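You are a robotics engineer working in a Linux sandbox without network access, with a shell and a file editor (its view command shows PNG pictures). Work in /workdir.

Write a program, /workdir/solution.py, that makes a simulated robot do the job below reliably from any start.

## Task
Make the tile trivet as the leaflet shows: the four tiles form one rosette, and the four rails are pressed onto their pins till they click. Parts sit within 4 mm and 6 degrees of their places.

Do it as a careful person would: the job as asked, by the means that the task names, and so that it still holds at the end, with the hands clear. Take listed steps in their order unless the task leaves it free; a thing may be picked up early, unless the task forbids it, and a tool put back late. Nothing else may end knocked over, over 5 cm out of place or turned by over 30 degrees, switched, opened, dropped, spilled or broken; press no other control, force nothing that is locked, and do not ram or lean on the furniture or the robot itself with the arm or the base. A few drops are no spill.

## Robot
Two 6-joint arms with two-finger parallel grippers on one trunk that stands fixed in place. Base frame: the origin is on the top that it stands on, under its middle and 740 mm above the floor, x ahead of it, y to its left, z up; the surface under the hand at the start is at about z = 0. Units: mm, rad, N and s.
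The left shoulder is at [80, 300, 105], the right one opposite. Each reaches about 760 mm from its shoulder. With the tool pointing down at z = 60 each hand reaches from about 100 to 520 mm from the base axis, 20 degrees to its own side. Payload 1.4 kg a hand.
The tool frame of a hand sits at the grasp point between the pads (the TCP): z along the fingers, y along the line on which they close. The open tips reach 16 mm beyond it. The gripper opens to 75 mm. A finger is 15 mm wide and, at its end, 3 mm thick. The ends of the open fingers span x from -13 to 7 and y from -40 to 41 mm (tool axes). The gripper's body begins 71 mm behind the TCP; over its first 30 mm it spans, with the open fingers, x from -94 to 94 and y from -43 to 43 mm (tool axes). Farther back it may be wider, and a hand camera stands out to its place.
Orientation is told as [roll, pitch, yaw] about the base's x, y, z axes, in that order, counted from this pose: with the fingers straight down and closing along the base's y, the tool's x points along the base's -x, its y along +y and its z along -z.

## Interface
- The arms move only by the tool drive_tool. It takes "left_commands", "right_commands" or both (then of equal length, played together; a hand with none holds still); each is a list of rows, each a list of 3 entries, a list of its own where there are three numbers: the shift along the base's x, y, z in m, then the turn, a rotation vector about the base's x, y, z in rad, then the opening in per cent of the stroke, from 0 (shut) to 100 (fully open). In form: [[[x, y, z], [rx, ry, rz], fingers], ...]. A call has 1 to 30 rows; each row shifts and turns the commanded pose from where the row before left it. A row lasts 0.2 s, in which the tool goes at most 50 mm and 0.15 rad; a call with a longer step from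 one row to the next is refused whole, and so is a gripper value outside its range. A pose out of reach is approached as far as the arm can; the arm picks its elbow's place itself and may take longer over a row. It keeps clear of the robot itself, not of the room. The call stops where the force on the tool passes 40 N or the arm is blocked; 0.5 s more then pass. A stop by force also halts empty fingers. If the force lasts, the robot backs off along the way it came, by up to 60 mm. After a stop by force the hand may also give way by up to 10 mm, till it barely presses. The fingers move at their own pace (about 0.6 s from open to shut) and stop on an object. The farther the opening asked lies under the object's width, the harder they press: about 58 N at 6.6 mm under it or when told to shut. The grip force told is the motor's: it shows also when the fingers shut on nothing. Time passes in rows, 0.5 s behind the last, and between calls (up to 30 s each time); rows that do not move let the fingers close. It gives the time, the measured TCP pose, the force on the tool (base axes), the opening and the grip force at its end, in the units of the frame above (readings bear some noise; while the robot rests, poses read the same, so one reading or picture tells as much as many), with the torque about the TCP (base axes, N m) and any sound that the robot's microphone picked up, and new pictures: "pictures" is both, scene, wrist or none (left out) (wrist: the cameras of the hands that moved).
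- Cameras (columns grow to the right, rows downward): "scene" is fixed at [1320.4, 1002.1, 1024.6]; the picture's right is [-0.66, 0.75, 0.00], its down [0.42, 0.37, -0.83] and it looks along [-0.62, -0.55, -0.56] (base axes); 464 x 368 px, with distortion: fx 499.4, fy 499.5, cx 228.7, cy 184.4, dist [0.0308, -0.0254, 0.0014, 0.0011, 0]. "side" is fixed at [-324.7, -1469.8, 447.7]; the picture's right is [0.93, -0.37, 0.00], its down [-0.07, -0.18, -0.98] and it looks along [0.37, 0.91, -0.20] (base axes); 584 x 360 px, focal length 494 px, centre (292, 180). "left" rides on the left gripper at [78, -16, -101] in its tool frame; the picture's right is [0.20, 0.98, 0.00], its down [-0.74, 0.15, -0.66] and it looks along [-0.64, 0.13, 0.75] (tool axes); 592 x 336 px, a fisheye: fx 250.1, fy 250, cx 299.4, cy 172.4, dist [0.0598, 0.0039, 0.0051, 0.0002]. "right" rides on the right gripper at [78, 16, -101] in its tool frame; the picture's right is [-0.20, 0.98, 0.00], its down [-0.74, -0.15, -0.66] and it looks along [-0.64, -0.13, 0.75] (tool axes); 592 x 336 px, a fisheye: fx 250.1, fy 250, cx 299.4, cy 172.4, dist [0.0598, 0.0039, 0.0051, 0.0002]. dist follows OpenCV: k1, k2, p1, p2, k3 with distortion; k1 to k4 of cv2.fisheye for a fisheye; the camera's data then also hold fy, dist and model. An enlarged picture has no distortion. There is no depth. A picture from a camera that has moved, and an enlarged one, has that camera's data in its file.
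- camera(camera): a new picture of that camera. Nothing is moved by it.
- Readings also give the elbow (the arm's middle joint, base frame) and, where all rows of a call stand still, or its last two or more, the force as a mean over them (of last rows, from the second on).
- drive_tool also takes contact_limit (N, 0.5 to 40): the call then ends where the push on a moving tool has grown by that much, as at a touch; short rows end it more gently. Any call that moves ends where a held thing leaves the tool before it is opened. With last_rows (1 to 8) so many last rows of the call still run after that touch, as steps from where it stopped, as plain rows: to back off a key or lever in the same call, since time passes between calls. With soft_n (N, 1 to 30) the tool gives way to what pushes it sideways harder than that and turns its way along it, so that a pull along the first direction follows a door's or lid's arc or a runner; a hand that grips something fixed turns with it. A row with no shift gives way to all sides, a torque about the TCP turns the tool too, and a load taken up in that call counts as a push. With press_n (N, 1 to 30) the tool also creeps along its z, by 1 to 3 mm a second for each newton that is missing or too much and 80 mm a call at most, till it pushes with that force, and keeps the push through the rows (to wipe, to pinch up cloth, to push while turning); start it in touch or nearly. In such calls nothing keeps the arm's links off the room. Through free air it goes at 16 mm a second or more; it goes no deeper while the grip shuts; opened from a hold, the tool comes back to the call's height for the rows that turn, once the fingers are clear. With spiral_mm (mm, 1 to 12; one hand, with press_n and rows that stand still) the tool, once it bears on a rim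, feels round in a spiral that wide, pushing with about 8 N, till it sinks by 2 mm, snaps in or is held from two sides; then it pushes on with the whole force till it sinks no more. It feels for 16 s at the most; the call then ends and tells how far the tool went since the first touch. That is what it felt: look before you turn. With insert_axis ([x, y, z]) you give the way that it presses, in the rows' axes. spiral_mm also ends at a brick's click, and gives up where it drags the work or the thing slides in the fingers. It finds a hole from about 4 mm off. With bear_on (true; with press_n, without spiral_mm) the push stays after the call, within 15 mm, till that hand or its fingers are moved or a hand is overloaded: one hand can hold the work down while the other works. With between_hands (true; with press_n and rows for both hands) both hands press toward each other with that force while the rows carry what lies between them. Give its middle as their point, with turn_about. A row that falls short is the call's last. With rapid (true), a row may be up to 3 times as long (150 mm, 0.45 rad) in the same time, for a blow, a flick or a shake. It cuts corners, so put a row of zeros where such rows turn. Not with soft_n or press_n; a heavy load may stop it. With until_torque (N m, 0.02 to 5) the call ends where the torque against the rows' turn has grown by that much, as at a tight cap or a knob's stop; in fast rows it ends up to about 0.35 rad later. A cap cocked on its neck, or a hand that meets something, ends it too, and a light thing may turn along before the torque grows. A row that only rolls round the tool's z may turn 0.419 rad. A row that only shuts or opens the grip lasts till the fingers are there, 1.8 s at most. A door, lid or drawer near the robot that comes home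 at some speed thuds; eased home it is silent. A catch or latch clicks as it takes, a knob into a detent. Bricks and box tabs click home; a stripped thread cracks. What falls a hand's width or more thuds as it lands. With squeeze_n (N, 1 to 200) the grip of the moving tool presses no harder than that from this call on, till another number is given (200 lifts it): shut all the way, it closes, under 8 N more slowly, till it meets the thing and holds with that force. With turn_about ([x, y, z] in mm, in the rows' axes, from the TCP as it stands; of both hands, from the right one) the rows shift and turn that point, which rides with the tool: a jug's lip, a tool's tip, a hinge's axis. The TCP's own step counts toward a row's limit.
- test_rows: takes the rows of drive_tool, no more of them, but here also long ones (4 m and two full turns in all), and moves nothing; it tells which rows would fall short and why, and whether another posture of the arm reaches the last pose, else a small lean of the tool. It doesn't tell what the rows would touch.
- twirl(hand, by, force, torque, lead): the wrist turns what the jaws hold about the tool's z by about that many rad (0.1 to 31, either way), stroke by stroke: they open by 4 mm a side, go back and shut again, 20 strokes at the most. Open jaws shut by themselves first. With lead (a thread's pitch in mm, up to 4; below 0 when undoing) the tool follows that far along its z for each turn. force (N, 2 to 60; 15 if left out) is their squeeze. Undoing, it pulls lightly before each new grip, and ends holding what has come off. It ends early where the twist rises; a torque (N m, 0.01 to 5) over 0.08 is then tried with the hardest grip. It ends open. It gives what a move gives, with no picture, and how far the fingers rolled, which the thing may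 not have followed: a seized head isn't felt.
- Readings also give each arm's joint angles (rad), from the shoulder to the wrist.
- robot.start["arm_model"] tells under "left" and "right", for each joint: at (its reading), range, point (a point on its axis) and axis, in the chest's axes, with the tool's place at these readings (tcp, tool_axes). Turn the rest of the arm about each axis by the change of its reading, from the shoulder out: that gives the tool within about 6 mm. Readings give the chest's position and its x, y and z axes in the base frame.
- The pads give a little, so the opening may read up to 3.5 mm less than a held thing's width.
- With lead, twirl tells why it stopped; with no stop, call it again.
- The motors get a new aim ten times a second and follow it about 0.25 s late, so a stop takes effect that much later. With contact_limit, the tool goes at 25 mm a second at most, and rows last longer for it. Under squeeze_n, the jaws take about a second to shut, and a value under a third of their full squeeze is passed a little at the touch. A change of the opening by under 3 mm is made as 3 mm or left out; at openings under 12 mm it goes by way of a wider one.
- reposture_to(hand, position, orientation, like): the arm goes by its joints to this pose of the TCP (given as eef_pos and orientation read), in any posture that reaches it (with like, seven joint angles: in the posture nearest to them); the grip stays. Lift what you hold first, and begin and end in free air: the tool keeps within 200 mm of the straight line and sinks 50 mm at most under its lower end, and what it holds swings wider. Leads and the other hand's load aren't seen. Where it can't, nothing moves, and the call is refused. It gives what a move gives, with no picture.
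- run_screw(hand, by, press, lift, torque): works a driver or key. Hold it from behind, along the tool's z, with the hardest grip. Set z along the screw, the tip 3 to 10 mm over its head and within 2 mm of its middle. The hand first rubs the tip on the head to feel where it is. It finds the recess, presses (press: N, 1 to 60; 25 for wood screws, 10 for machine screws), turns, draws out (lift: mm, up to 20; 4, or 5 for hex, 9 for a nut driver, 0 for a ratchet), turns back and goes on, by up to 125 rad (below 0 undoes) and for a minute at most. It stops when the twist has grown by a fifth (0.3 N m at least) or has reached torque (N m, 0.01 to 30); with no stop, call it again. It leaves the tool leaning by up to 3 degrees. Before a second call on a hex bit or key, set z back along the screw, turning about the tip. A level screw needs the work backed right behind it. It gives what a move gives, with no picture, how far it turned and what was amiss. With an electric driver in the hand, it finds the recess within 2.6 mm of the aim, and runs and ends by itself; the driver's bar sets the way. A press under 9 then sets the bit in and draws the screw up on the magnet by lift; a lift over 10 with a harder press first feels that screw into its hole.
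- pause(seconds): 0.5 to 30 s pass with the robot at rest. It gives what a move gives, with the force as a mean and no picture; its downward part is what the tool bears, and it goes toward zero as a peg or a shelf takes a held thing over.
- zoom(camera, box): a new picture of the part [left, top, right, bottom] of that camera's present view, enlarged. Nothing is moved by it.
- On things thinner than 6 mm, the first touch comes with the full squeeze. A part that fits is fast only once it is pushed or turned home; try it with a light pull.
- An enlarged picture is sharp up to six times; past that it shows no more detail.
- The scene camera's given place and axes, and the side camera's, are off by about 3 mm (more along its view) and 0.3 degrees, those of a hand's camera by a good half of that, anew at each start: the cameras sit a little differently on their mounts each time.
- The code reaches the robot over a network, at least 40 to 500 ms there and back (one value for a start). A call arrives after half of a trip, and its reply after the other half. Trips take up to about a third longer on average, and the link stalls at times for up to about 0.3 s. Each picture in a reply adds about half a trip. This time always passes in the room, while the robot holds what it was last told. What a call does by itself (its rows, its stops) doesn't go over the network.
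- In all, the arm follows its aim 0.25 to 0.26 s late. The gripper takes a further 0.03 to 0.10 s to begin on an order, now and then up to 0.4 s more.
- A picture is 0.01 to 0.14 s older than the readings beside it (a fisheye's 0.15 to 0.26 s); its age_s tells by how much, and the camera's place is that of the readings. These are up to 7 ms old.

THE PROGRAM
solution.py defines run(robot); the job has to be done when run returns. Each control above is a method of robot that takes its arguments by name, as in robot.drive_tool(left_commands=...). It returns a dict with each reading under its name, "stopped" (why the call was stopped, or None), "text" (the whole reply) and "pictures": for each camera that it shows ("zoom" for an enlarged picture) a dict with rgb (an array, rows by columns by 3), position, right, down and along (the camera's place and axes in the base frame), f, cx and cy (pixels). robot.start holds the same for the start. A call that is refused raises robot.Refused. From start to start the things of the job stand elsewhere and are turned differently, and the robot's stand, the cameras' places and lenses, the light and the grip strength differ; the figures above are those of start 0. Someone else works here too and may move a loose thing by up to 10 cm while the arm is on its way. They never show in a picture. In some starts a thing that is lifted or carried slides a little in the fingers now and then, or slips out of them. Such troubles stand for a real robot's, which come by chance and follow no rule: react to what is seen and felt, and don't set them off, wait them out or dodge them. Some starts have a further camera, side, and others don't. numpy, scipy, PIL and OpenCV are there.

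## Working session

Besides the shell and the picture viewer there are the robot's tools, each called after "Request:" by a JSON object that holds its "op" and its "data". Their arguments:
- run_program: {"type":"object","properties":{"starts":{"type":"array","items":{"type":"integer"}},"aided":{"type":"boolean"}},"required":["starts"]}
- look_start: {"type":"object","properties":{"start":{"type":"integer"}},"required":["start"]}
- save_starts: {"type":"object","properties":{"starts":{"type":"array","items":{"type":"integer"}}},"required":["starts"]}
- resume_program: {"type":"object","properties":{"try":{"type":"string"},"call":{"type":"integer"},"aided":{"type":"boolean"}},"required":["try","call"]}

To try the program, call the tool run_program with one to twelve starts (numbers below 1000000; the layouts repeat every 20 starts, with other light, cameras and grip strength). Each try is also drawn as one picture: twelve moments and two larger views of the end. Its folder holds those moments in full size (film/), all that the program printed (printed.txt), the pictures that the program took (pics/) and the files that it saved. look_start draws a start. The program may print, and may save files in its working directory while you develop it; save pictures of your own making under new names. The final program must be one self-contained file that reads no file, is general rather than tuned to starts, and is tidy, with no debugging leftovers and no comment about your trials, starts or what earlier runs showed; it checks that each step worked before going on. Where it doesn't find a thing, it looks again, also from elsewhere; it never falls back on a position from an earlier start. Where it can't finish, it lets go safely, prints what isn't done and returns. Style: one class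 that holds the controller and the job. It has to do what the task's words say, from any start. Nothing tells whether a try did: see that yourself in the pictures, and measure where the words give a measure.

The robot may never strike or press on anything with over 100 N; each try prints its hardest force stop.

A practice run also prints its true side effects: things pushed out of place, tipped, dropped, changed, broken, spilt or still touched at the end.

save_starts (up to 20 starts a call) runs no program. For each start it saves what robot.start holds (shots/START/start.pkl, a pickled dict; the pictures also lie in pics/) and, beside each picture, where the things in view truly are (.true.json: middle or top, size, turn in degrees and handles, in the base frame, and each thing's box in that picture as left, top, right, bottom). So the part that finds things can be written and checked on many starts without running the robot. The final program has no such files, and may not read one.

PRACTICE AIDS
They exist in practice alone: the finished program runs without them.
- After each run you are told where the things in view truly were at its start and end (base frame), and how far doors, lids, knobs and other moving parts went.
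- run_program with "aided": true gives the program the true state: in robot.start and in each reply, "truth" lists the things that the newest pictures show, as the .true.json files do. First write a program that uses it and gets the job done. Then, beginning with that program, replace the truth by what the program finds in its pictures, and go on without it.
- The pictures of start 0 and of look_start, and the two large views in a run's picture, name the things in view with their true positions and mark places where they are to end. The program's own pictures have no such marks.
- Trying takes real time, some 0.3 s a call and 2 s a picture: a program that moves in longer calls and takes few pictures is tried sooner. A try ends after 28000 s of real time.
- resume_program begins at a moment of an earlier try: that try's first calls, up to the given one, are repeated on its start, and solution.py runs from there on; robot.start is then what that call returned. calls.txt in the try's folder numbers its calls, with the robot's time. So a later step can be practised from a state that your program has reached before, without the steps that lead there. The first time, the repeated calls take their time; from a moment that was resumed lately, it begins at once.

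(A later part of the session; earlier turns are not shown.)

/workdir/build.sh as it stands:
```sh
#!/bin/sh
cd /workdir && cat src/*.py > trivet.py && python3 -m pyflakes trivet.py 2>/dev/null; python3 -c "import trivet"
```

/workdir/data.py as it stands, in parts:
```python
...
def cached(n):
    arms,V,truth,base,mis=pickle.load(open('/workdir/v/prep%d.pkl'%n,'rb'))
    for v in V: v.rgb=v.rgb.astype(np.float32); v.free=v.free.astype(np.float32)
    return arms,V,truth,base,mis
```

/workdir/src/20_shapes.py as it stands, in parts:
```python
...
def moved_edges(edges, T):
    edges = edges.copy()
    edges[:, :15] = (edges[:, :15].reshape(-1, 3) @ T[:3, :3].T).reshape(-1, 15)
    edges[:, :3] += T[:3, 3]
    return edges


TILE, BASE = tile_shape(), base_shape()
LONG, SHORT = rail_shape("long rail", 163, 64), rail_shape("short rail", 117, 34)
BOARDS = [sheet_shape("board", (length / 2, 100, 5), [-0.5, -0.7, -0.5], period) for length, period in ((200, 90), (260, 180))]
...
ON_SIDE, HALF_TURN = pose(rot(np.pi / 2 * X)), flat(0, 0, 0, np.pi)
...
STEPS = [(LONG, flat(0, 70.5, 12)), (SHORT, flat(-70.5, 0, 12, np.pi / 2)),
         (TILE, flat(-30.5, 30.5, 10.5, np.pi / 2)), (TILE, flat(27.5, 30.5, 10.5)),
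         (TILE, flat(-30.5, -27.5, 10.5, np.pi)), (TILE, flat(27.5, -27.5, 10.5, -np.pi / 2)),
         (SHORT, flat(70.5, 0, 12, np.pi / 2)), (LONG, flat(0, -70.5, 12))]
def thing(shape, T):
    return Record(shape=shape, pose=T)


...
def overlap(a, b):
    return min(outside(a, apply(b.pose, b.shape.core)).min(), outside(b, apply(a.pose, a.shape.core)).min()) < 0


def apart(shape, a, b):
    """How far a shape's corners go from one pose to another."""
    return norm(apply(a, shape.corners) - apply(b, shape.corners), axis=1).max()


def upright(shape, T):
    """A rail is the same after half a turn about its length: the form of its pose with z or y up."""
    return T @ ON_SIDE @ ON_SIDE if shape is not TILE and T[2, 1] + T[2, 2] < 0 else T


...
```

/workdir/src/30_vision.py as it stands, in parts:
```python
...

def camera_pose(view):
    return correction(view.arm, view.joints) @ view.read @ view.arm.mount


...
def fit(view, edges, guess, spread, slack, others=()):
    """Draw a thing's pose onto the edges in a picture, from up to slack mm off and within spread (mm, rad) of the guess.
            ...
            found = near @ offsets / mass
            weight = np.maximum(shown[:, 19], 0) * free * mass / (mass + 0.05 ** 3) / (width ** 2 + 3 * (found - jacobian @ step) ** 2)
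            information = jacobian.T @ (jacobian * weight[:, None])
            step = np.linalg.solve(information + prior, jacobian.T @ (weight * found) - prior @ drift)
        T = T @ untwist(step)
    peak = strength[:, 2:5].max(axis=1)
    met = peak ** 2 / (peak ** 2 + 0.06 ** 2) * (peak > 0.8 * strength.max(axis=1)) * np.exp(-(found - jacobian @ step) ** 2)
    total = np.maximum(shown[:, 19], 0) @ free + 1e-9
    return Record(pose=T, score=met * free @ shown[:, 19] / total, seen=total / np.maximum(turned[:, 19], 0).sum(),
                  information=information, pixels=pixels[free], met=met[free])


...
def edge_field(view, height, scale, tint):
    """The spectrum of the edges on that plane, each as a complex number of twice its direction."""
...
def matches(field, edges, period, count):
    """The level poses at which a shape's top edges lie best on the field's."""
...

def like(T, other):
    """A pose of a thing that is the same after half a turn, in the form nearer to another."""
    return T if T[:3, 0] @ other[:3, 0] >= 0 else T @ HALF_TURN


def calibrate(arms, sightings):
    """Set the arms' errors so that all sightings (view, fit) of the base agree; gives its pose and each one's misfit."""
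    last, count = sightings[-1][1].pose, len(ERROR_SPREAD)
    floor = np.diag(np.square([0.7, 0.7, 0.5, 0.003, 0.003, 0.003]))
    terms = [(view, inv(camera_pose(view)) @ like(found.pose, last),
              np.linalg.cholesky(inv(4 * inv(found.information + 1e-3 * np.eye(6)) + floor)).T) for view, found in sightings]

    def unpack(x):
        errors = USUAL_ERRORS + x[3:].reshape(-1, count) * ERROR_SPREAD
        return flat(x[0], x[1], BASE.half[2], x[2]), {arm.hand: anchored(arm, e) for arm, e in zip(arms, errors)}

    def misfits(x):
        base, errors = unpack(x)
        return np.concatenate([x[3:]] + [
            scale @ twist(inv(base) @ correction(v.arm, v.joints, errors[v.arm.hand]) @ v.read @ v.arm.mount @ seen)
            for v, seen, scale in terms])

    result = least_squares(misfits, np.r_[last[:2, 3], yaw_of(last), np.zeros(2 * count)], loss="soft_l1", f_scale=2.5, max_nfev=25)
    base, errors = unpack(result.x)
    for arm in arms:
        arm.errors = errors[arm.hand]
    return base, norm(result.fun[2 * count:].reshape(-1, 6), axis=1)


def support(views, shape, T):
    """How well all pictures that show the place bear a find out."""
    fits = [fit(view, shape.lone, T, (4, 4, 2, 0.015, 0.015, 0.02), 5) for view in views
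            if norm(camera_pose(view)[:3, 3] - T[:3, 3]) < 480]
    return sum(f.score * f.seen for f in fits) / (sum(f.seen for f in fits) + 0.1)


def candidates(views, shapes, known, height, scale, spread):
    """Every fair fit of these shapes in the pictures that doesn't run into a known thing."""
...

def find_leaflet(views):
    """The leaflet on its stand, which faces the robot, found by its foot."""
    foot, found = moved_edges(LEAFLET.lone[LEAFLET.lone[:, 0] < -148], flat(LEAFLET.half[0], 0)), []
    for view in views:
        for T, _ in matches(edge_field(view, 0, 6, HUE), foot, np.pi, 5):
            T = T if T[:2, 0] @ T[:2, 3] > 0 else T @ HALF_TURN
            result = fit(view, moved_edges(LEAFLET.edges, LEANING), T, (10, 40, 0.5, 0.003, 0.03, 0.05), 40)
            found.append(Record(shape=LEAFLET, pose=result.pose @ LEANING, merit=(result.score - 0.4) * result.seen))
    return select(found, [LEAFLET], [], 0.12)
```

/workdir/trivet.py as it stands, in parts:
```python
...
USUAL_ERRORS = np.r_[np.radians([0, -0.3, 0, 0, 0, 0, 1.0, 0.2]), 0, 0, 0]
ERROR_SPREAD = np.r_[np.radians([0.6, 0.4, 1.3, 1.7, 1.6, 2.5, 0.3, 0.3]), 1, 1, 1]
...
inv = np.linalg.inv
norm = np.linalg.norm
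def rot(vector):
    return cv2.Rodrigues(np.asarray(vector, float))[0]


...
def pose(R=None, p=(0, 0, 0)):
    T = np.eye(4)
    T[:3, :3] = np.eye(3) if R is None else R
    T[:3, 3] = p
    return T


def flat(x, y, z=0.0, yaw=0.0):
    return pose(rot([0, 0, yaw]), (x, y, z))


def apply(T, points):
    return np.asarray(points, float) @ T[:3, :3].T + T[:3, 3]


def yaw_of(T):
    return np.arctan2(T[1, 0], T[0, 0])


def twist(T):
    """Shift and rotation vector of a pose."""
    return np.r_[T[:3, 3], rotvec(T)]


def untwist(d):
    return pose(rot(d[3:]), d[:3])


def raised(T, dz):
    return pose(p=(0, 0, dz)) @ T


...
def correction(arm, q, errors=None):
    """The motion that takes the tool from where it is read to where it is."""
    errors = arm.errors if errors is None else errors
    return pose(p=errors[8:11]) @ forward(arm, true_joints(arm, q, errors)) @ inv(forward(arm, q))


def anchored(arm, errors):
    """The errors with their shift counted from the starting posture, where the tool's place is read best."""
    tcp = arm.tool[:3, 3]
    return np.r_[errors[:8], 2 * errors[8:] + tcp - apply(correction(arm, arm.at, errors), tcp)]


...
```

View /workdir/v/m.jpg

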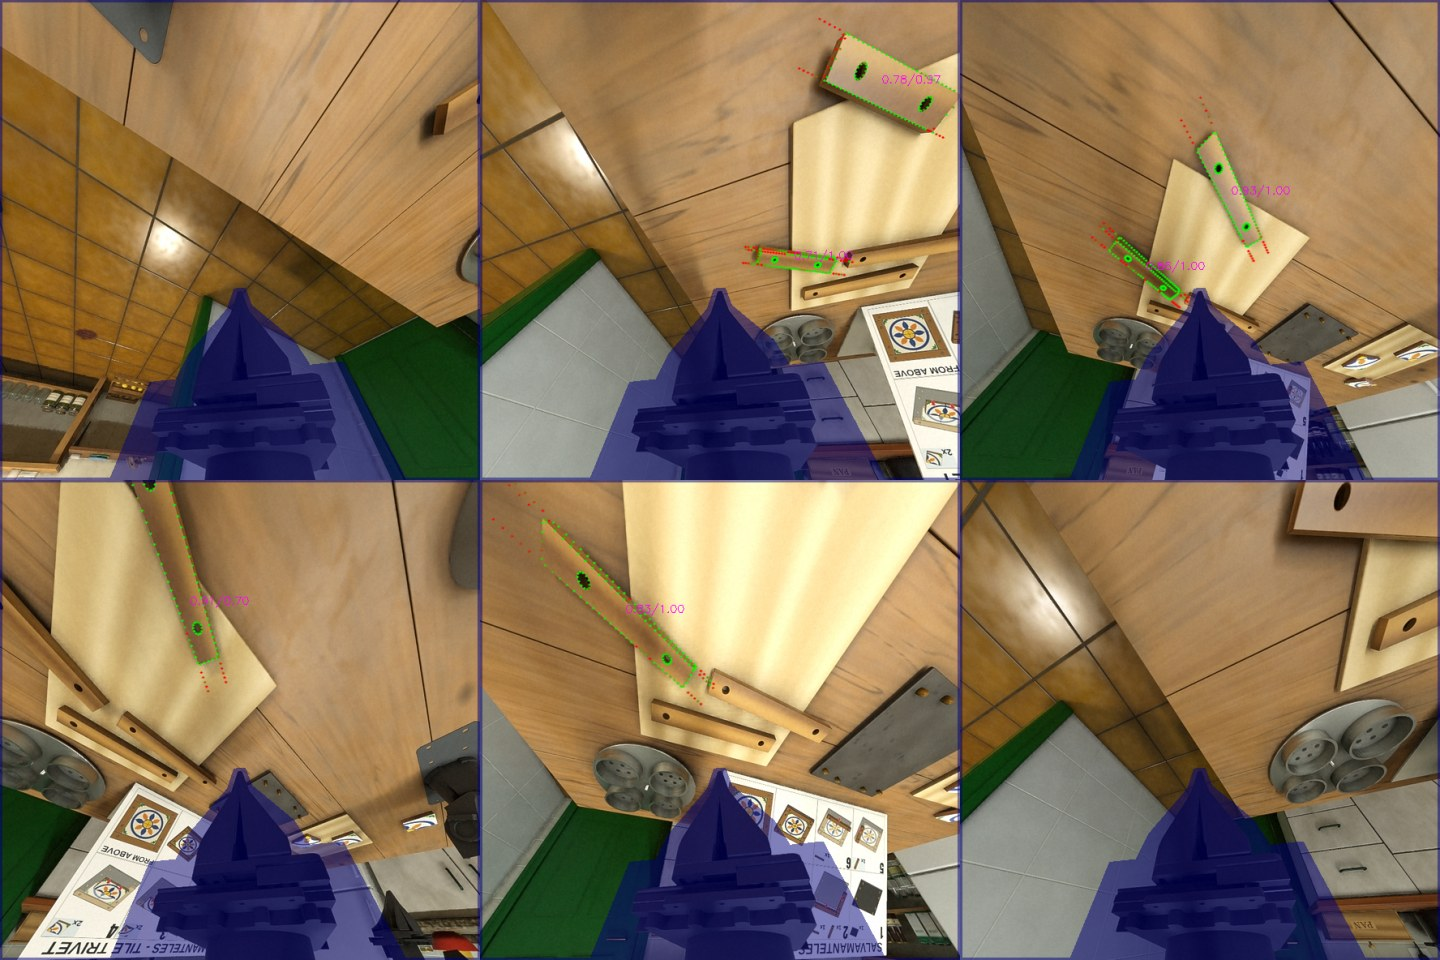

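```bash
cd /workdir && python3 - <<'E'
p='src/30_vision.py'; s=open(p).read()
s=s.replace('''    return Record(pose=T, score=met * free @ shown[:, 19] / total, seen=total / np.maximum(turned[:, 19], 0).sum(),
                  information=information, pixels=pixels[free], met=met[free])''','''    return Record(pose=T, score=met * free @ shown[:, 19] / total, seen=total / np.maximum(turned[:, 19], 0).sum(),
                  view=view, to_camera=inv(camera) @ T, information=information, pixels=pixels[free], met=met[free])''')
s=s.replace('''def camera_pose(view):
    return correction(view.arm, view.joints) @ view.read @ view.arm.mount''','''def camera_pose(view, errors=None):
    return correction(view.arm, view.joints, errors) @ view.read @ view.arm.mount''')
a=s.index('def calibrate'); b=s.index('def support')
s=s[:a]+'''def landmark(fits, level=False):
    """What fits of one thing in several pictures tell about the arms; a level one rests on the table."""
    first = fits[0].pose
    first = flat(*first[:2, 3], BASE.half[2], yaw_of(first)) if level else first
    floor = np.diag(np.square([0.7, 0.7, 0.5, 0.003, 0.003, 0.003]))
    fits = [f for f in fits if f.view is next(g.view for g in fits if g is f)]
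    scales = [np.linalg.cholesky(inv(4 * inv(f.information + 1e-3 * np.eye(6)) + floor)).T for f in fits]
    freedom = np.eye(6)[:, [0, 1, 5]] if level else np.eye(6)
    return Record(first=first, scales=scales, mean=freedom @ np.linalg.pinv(np.vstack(scales) @ freedom),
                  sights=[(f.view, f.to_camera @ inv(f.pose) @ like(f.pose, first)) for f in fits])


def agreed(mark, camera):
    """A landmark's pose, and how badly each picture agrees with it."""
    misses = [scale @ twist(inv(mark.first) @ camera(view) @ T) for (view, T), scale in zip(mark.sights, mark.scales)]
    mean = mark.mean @ np.concatenate(misses)
    return mark.first @ untwist(mean), np.array(misses) - np.array(mark.scales) @ mean


def calibrate(arms, marks):
    """Set the arms' errors so that all pictures agree on the landmarks."""
    views = {id(view): view for mark in marks for view, _ in mark.sights}

    def unpack(x):
        return {arm.hand: anchored(arm, USUAL_ERRORS + part * ERROR_SPREAD) for arm, part in zip(arms, np.split(x, 2))}

    def misfits(x):
        errors = unpack(x)
        cameras = {key: camera_pose(view, errors[view.arm.hand]) for key, view in views.items()}
        return np.concatenate([x] + [agreed(mark, lambda view: cameras[id(view)])[1].ravel() for mark in marks])

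    errors = unpack(least_squares(misfits, np.zeros(2 * len(ERROR_SPREAD)), loss="soft_l1", f_scale=2.5, max_nfev=15).x)
    for arm in arms:
        arm.errors = errors[arm.hand]


def clusters(found):
    """The good fits, grouped by the thing that they show, one from each picture."""
    groups = []
    for find in sorted((f for f in found if f.score > 0.7), key=lambda f: -f.score):
        group = next((g for g in groups if overlap(g[0], find) or alike(g[0], find, 35)), None)
        if group is None:
            groups.append([find])
        elif alike(group[0], find, 35) and all(find.view is not other.view for other in group):
            group.append(find)
    return [group for group in groups if len(group) > 1 and group[0].score > 0.8]


'''+s[b:]
s=s.replace("    fits = [f for f in fits if f.view is next(g.view for g in fits if g is f)]\n","")
a=s.index('def support'); b=s.index('def find_leaflet')
s=s[:a]+'''def candidates(views, shapes, height, scale, spread):
    """Every fair fit of these shapes in the pictures."""
    found = []
    for view in views:
        field = edge_field(view, height, scale, np.eye(3))
        for shape, lie in [(shape, np.eye(4)) for shape in shapes] + [(s, ON_SIDE) for s in shapes if s is LONG or s is SHORT]:
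            for T, _ in matches(field, moved_edges(shape.lone, lie), shape.period, 16):
                result = fit(view, shape.lone, raised(T, -np.abs(lie[2, :3]) @ shape.half) @ lie, spread, 2.5 * scale)
                result.shape = shape
                if result.score > 0.55 and result.seen > (0.35 if shape.name == "board" else 0.7):
                    found.append(result)
    return found


def rated(found, views):
    """The finds that could rest where they are, with their merit: how well the arm's other pictures bear them out."""
    for find in found:
        find.pose = camera_pose(find.view) @ find.to_camera
        if -8 < apply(find.pose, find.shape.corners)[:, 2].min() < 30:
            fits = [fit(view, find.shape.lone, find.pose, (4, 4, 2, 0.015, 0.015, 0.02), 5) for view in views
                    if view.arm is find.view.arm and norm(camera_pose(view)[:3, 3] - find.pose[:3, 3]) < 480]
            find.merit = find.score + sum(f.score * f.seen for f in fits) / (sum(f.seen for f in fits) + 0.1)
            yield find


def select(found, wanted, known, least):
    """The best finds that leave each other and the known things room, one for each of the wanted shapes at the most."""
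    chosen = []
    for find in sorted(found, key=lambda f: -f.merit):
        room = sum(shape is find.shape for shape in wanted) > sum(other.shape is find.shape for other in chosen)
        if room and find.merit > least and not any(overlap(find, other) or alike(find, other, 18) for other in chosen + known):
            chosen.append(find)
    return chosen


def find_boards(views, base):
    """The two boards; each looks much like a piece of the other, so they are chosen as a pair."""
    found = list(rated(candidates(views, BOARDS, 10, 5, (10, 10, 2, 0.01, 0.01, 0.1)), views))
    pairs = [select(found, [second], [base, best], 1.1) + [best]
             for first, second in (BOARDS, BOARDS[::-1]) for best in select(found, [first], [base], 1.1)]
    return max(pairs, key=lambda pair: sum(board.merit for board in pair), default=[])


'''+s[b:]
a=s.index('def like'); b=s.index('def landmark')
s=s[:a]+s[b:]
open(p,'w').write(s)
p='src/20_shapes.py'; s=open(p).read()
s=s.replace('''def upright''','''def like(T, other):
    """A pose of a thing that is the same after half a turn about the vertical, in the form nearer to another."""
    return T if T[:3, 0] @ other[:3, 0] >= 0 else T @ (HALF_TURN if abs(T[2, 2]) > 0.7 else pose(rot(np.pi * Y)))


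def alike(a, b, within):
    """Whether two things are of one shape and lie about the same."""
    return a.shape is b.shape and apart(a.shape, a.pose, b.pose if a.shape is TILE else like(b.pose, a.pose)) < within


def upright''')
open(p,'w').write(s)
E
./build.sh
cat > t11.py <<'E'
from data import *
import time,sys
for n in map(int,sys.argv[1:]) if sys.argv[1:] else range(20,40):
    arms,V,truth,base,mis=cached(n); t0=time.time()
    arms=list(arms.values())
    for a in arms:
        a.errors=anchored(a,USUAL_ERRORS); a.limits[2,0]=.54
    S=sorted(filter(None,map(find_base,V)),key=lambda f:-f.score)
    M=[landmark(S,True)]; calibrate(arms,M)
    F=candidates(V,(TILE,LONG,SHORT),18,2.5,(8,8,8,.1,.1,.1)); t1=time.time()
    G=clusters(F); M+=[landmark(g) for g in G]; calibrate(arms,M); t2=time.time()
    B=thing(BASE,agreed(M[0],camera_pose)[0])
    boards=find_boards(V,B); leaf=find_leaflet(V)
    wanted=[s for s,_ in STEPS]; F=list(rated(F,V))
    parts=select(F,wanted,[B],1.2)
    for f in parts:
        g=[k for k in F if k.score>.7 and alike(f,k,15)]
        f.pose=agreed(landmark([f]+g),camera_pose)[0]
    out=[]; B.merit=0
    for f in [B]+boards+parts:
        c=[x for x in truth if (f.shape.name in x['name'] and (f.shape.name=='board')==('board' in x['name']))]
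        x=min(c,key=lambda x:norm(f.pose[:3,3]-x['centre']))
        out.append('%s %.0f/%.0f(%.2f)'%(f.shape.name[:1],norm(f.pose[:3,3]-x['centre']+(5.5*Z if f is B else 0)),abs(np.degrees(np.arccos(f.pose[2,2]))-x['tilt']),f.merit))
    extra=select(F,wanted,parts+[B],0.)
    print(n,'%.0f %.0f %.0f'%(t1-t0,t2-t1,time.time()-t2),len(S),len(G),max(norm(agreed(m,camera_pose)[1],axis=1).max() for m in M).round(1),len(leaf),len(parts),' '.join(out),'|',['%s %.2f'%(f.shape.name[:1],f.merit) for f in extra[:1]],flush=True)
    pickle.dump((arms,[(f.shape.name,f.shape.half,f.pose) for f in [B]+boards+leaf+parts]),open('v/things%d.pkl'%n,'wb'))
E
python3 t11.py
```

```text
20 9 1 5 7 8 3.9 1 8 b 1/0(0.00) b 1/0(1.84) b 1/0(1.77) t 2/1(1.94) t 3/1(1.93) t 2/3(1.85) l 2/1(1.82) t 3/2(1.81) s 2/0(1.76) l 1/1(1.74) s 2/2(1.62) | ['t 1.00']
21 9 1 4 7 8 3.5 1 8 b 1/0(0.00) b 2/0(1.36) b 2/0(1.55) t 2/2(1.92) t 3/1(1.92) t 1/2(1.92) t 1/2(1.91) s 2/0(1.78) l 2/3(1.73) s 2/0(1.72) l 2/2(1.66) | ['s 1.03']
22 9 1 6 6 8 2.9 1 8 b 2/0(0.00) b 2/0(1.65) b 2/0(1.91) t 3/1(1.95) t 2/1(1.94) t 2/1(1.93) t 3/0(1.93) l 1/1(1.77) l 2/1(1.77) s 2/1(1.75) s 1/0(1.74) | ['s 1.16']
23 8 1 5 6 8 3.1 1 8 b 1/0(0.00) b 1/0(1.51) b 0/0(1.88) t 2/0(1.86) t 1/1(1.83) t 2/1(1.82) s 1/1(1.80) l 2/1(1.78) t 1/0(1.77) l 2/3(1.74) s 2/1(1.68) | ['s 1.17']
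24 9 1 5 5 8 7.0 1 8 b 1/0(0.00) b 1/0(1.63) b 3/0(1.91) t 1/1(1.92) t 2/1(1.91) t 2/1(1.90) t 1/1(1.79) s 2/0(1.77) l 3/0(1.77) l 2/0(1.72) s 3/6(1.71) | ['s 1.12']
25 9 1 4 6 8 2.6 1 8 b 0/0(0.00) b 1/0(1.38) b 2/0(1.78) t 1/1(1.87) t 2/1(1.86) t 1/2(1.84) t 2/0(1.79) l 1/0(1.78) l 2/1(1.75) s 2/1(1.65) s 2/1(1.64) | ['s 1.20']
26 9 1 5 6 8 4.5 1 8 b 0/0(0.00) b 2/0(1.73) b 1/0(1.85) t 1/1(1.92) t 0/0(1.91) t 2/0(1.87) t 1/0(1.84) l 3/0(1.80) l 1/3(1.75) s 1/0(1.73) s 1/0(1.71) | ['l 1.15']
27 9 1 4 7 8 6.6 1 8 b 0/0(0.00) b 2/1(1.68) b 2/1(1.69) t 2/1(1.94) t 1/1(1.93) t 2/1(1.91) t 1/0(1.87) s 3/2(1.79) s 1/1(1.72) l 1/1(1.71) l 1/0(1.65) | ['l 1.25']
28 9 1 5 7 8 2.5 1 8 b 1/0(0.00) b 2/1(1.83) b 3/0(1.62) t 3/1(1.94) t 3/1(1.91) t 3/1(1.90) t 4/0(1.88) s 1/0(1.82) l 1/0(1.78) l 1/0(1.75) s 3/1(1.74) | ['s 1.09']
29 9 1 5 6 7 2.5 1 8 b 0/0(0.00) b 3/0(1.86) b 2/0(1.86) t 1/3(1.91) t 2/1(1.88) t 2/1(1.87) t 2/3(1.85) l 3/1(1.83) s 2/0(1.74) l 3/1(1.70) s 2/0(1.65) | ['l 1.22']
30 9 1 5 4 8 6.7 1 8 b 1/0(0.00) b 1/1(1.73) b 3/0(1.80) t 3/1(1.93) t 3/1(1.91) t 3/1(1.89) t 2/0(1.85) l 1/0(1.78) s 3/4(1.74) l 1/1(1.70) s 2/1(1.67) | ['l 1.06']
31 9 1 4 7 8 2.5 1 8 b 1/0(0.00) b 1/0(1.45) b 3/0(1.57) t 4/1(1.92) t 2/1(1.92) t 1/1(1.90) t 2/0(1.90) s 3/2(1.78) l 2/1(1.73) l 3/3(1.67) s 3/0(1.54) | ['l 1.16']
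32 9 1 4 6 8 4.6 1 8 b 0/0(0.00) b 1/0(1.49) b 1/0(1.62) t 2/1(1.90) t 2/1(1.89) t 4/0(1.85) t 1/1(1.83) l 1/1(1.79) l 1/2(1.67) s 1/1(1.66) s 4/1(1.64) | ['t 1.02']
33 9 1 5 7 8 2.5 1 8 b 1/0(0.00) b 2/0(1.89) b 3/0(1.77) t 3/0(1.89) t 2/0(1.87) l 1/1(1.78) t 1/2(1.76) t 4/1(1.75) l 1/5(1.71) s 1/2(1.66) s 1/1(1.65) | ['l 1.12']
34 8 1 4 7 8 3.4 1 8 b 0/0(0.00) b 1/0(1.64) b 1/0(1.63) t 1/1(1.91) t 1/1(1.90) t 2/1(1.89) t 2/1(1.89) l 1/0(1.78) l 2/0(1.75) s 2/4(1.70) s 3/2(1.68) | ['s 1.17']
35 9 1 5 6 8 3.6 1 8 b 1/0(0.00) b 3/0(1.70) b 2/1(1.74) t 2/1(1.92) t 3/1(1.92) t 2/1(1.91) t 2/2(1.83) s 1/2(1.77) s 2/6(1.74) l 1/1(1.70) l 4/2(1.63) | ['l 1.28']
36 9 1 5 6 8 15.9 1 8 b 0/0(0.00) b 1/0(1.62) b 2/0(1.82) t 3/0(1.91) t 1/1(1.90) t 1/1(1.89) t 1/1(1.87) l 1/0(1.81) s 1/0(1.80) l 1/0(1.77) s 1/3(1.73) | ['l 1.19']
37 8 1 5 5 8 1.5 1 8 b 1/0(0.00) b 1/0(1.90) b 2/0(1.72) t 1/1(1.91) t 2/0(1.90) t 1/1(1.87) t 1/1(1.82) l 2/0(1.80) l 1/0(1.79) s 1/1(1.76) s 1/1(1.68) | ['l 1.26']
38 9 1 4 6 8 1.5 1 8 b 1/0(0.00) b 1/0(1.54) b 1/0(1.89) t 2/1(1.91) t 2/1(1.89) t 1/1(1.87) t 4/1(1.79) l 0/1(1.78) l 1/1(1.74) s 2/1(1.70) s 3/2(1.55) | ['l 1.09']
39 9 1 4 6 8 5.0 1 8 b 1/0(0.00) b 1/0(1.35) b 1/0(1.90) t 3/0(1.90) t 2/1(1.90) t 3/1(1.89) t 2/1(1.87) l 2/0(1.81) l 1/0(1.80) s 2/0(1.72) s 3/1(1.68) | ['l 1.10']
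```

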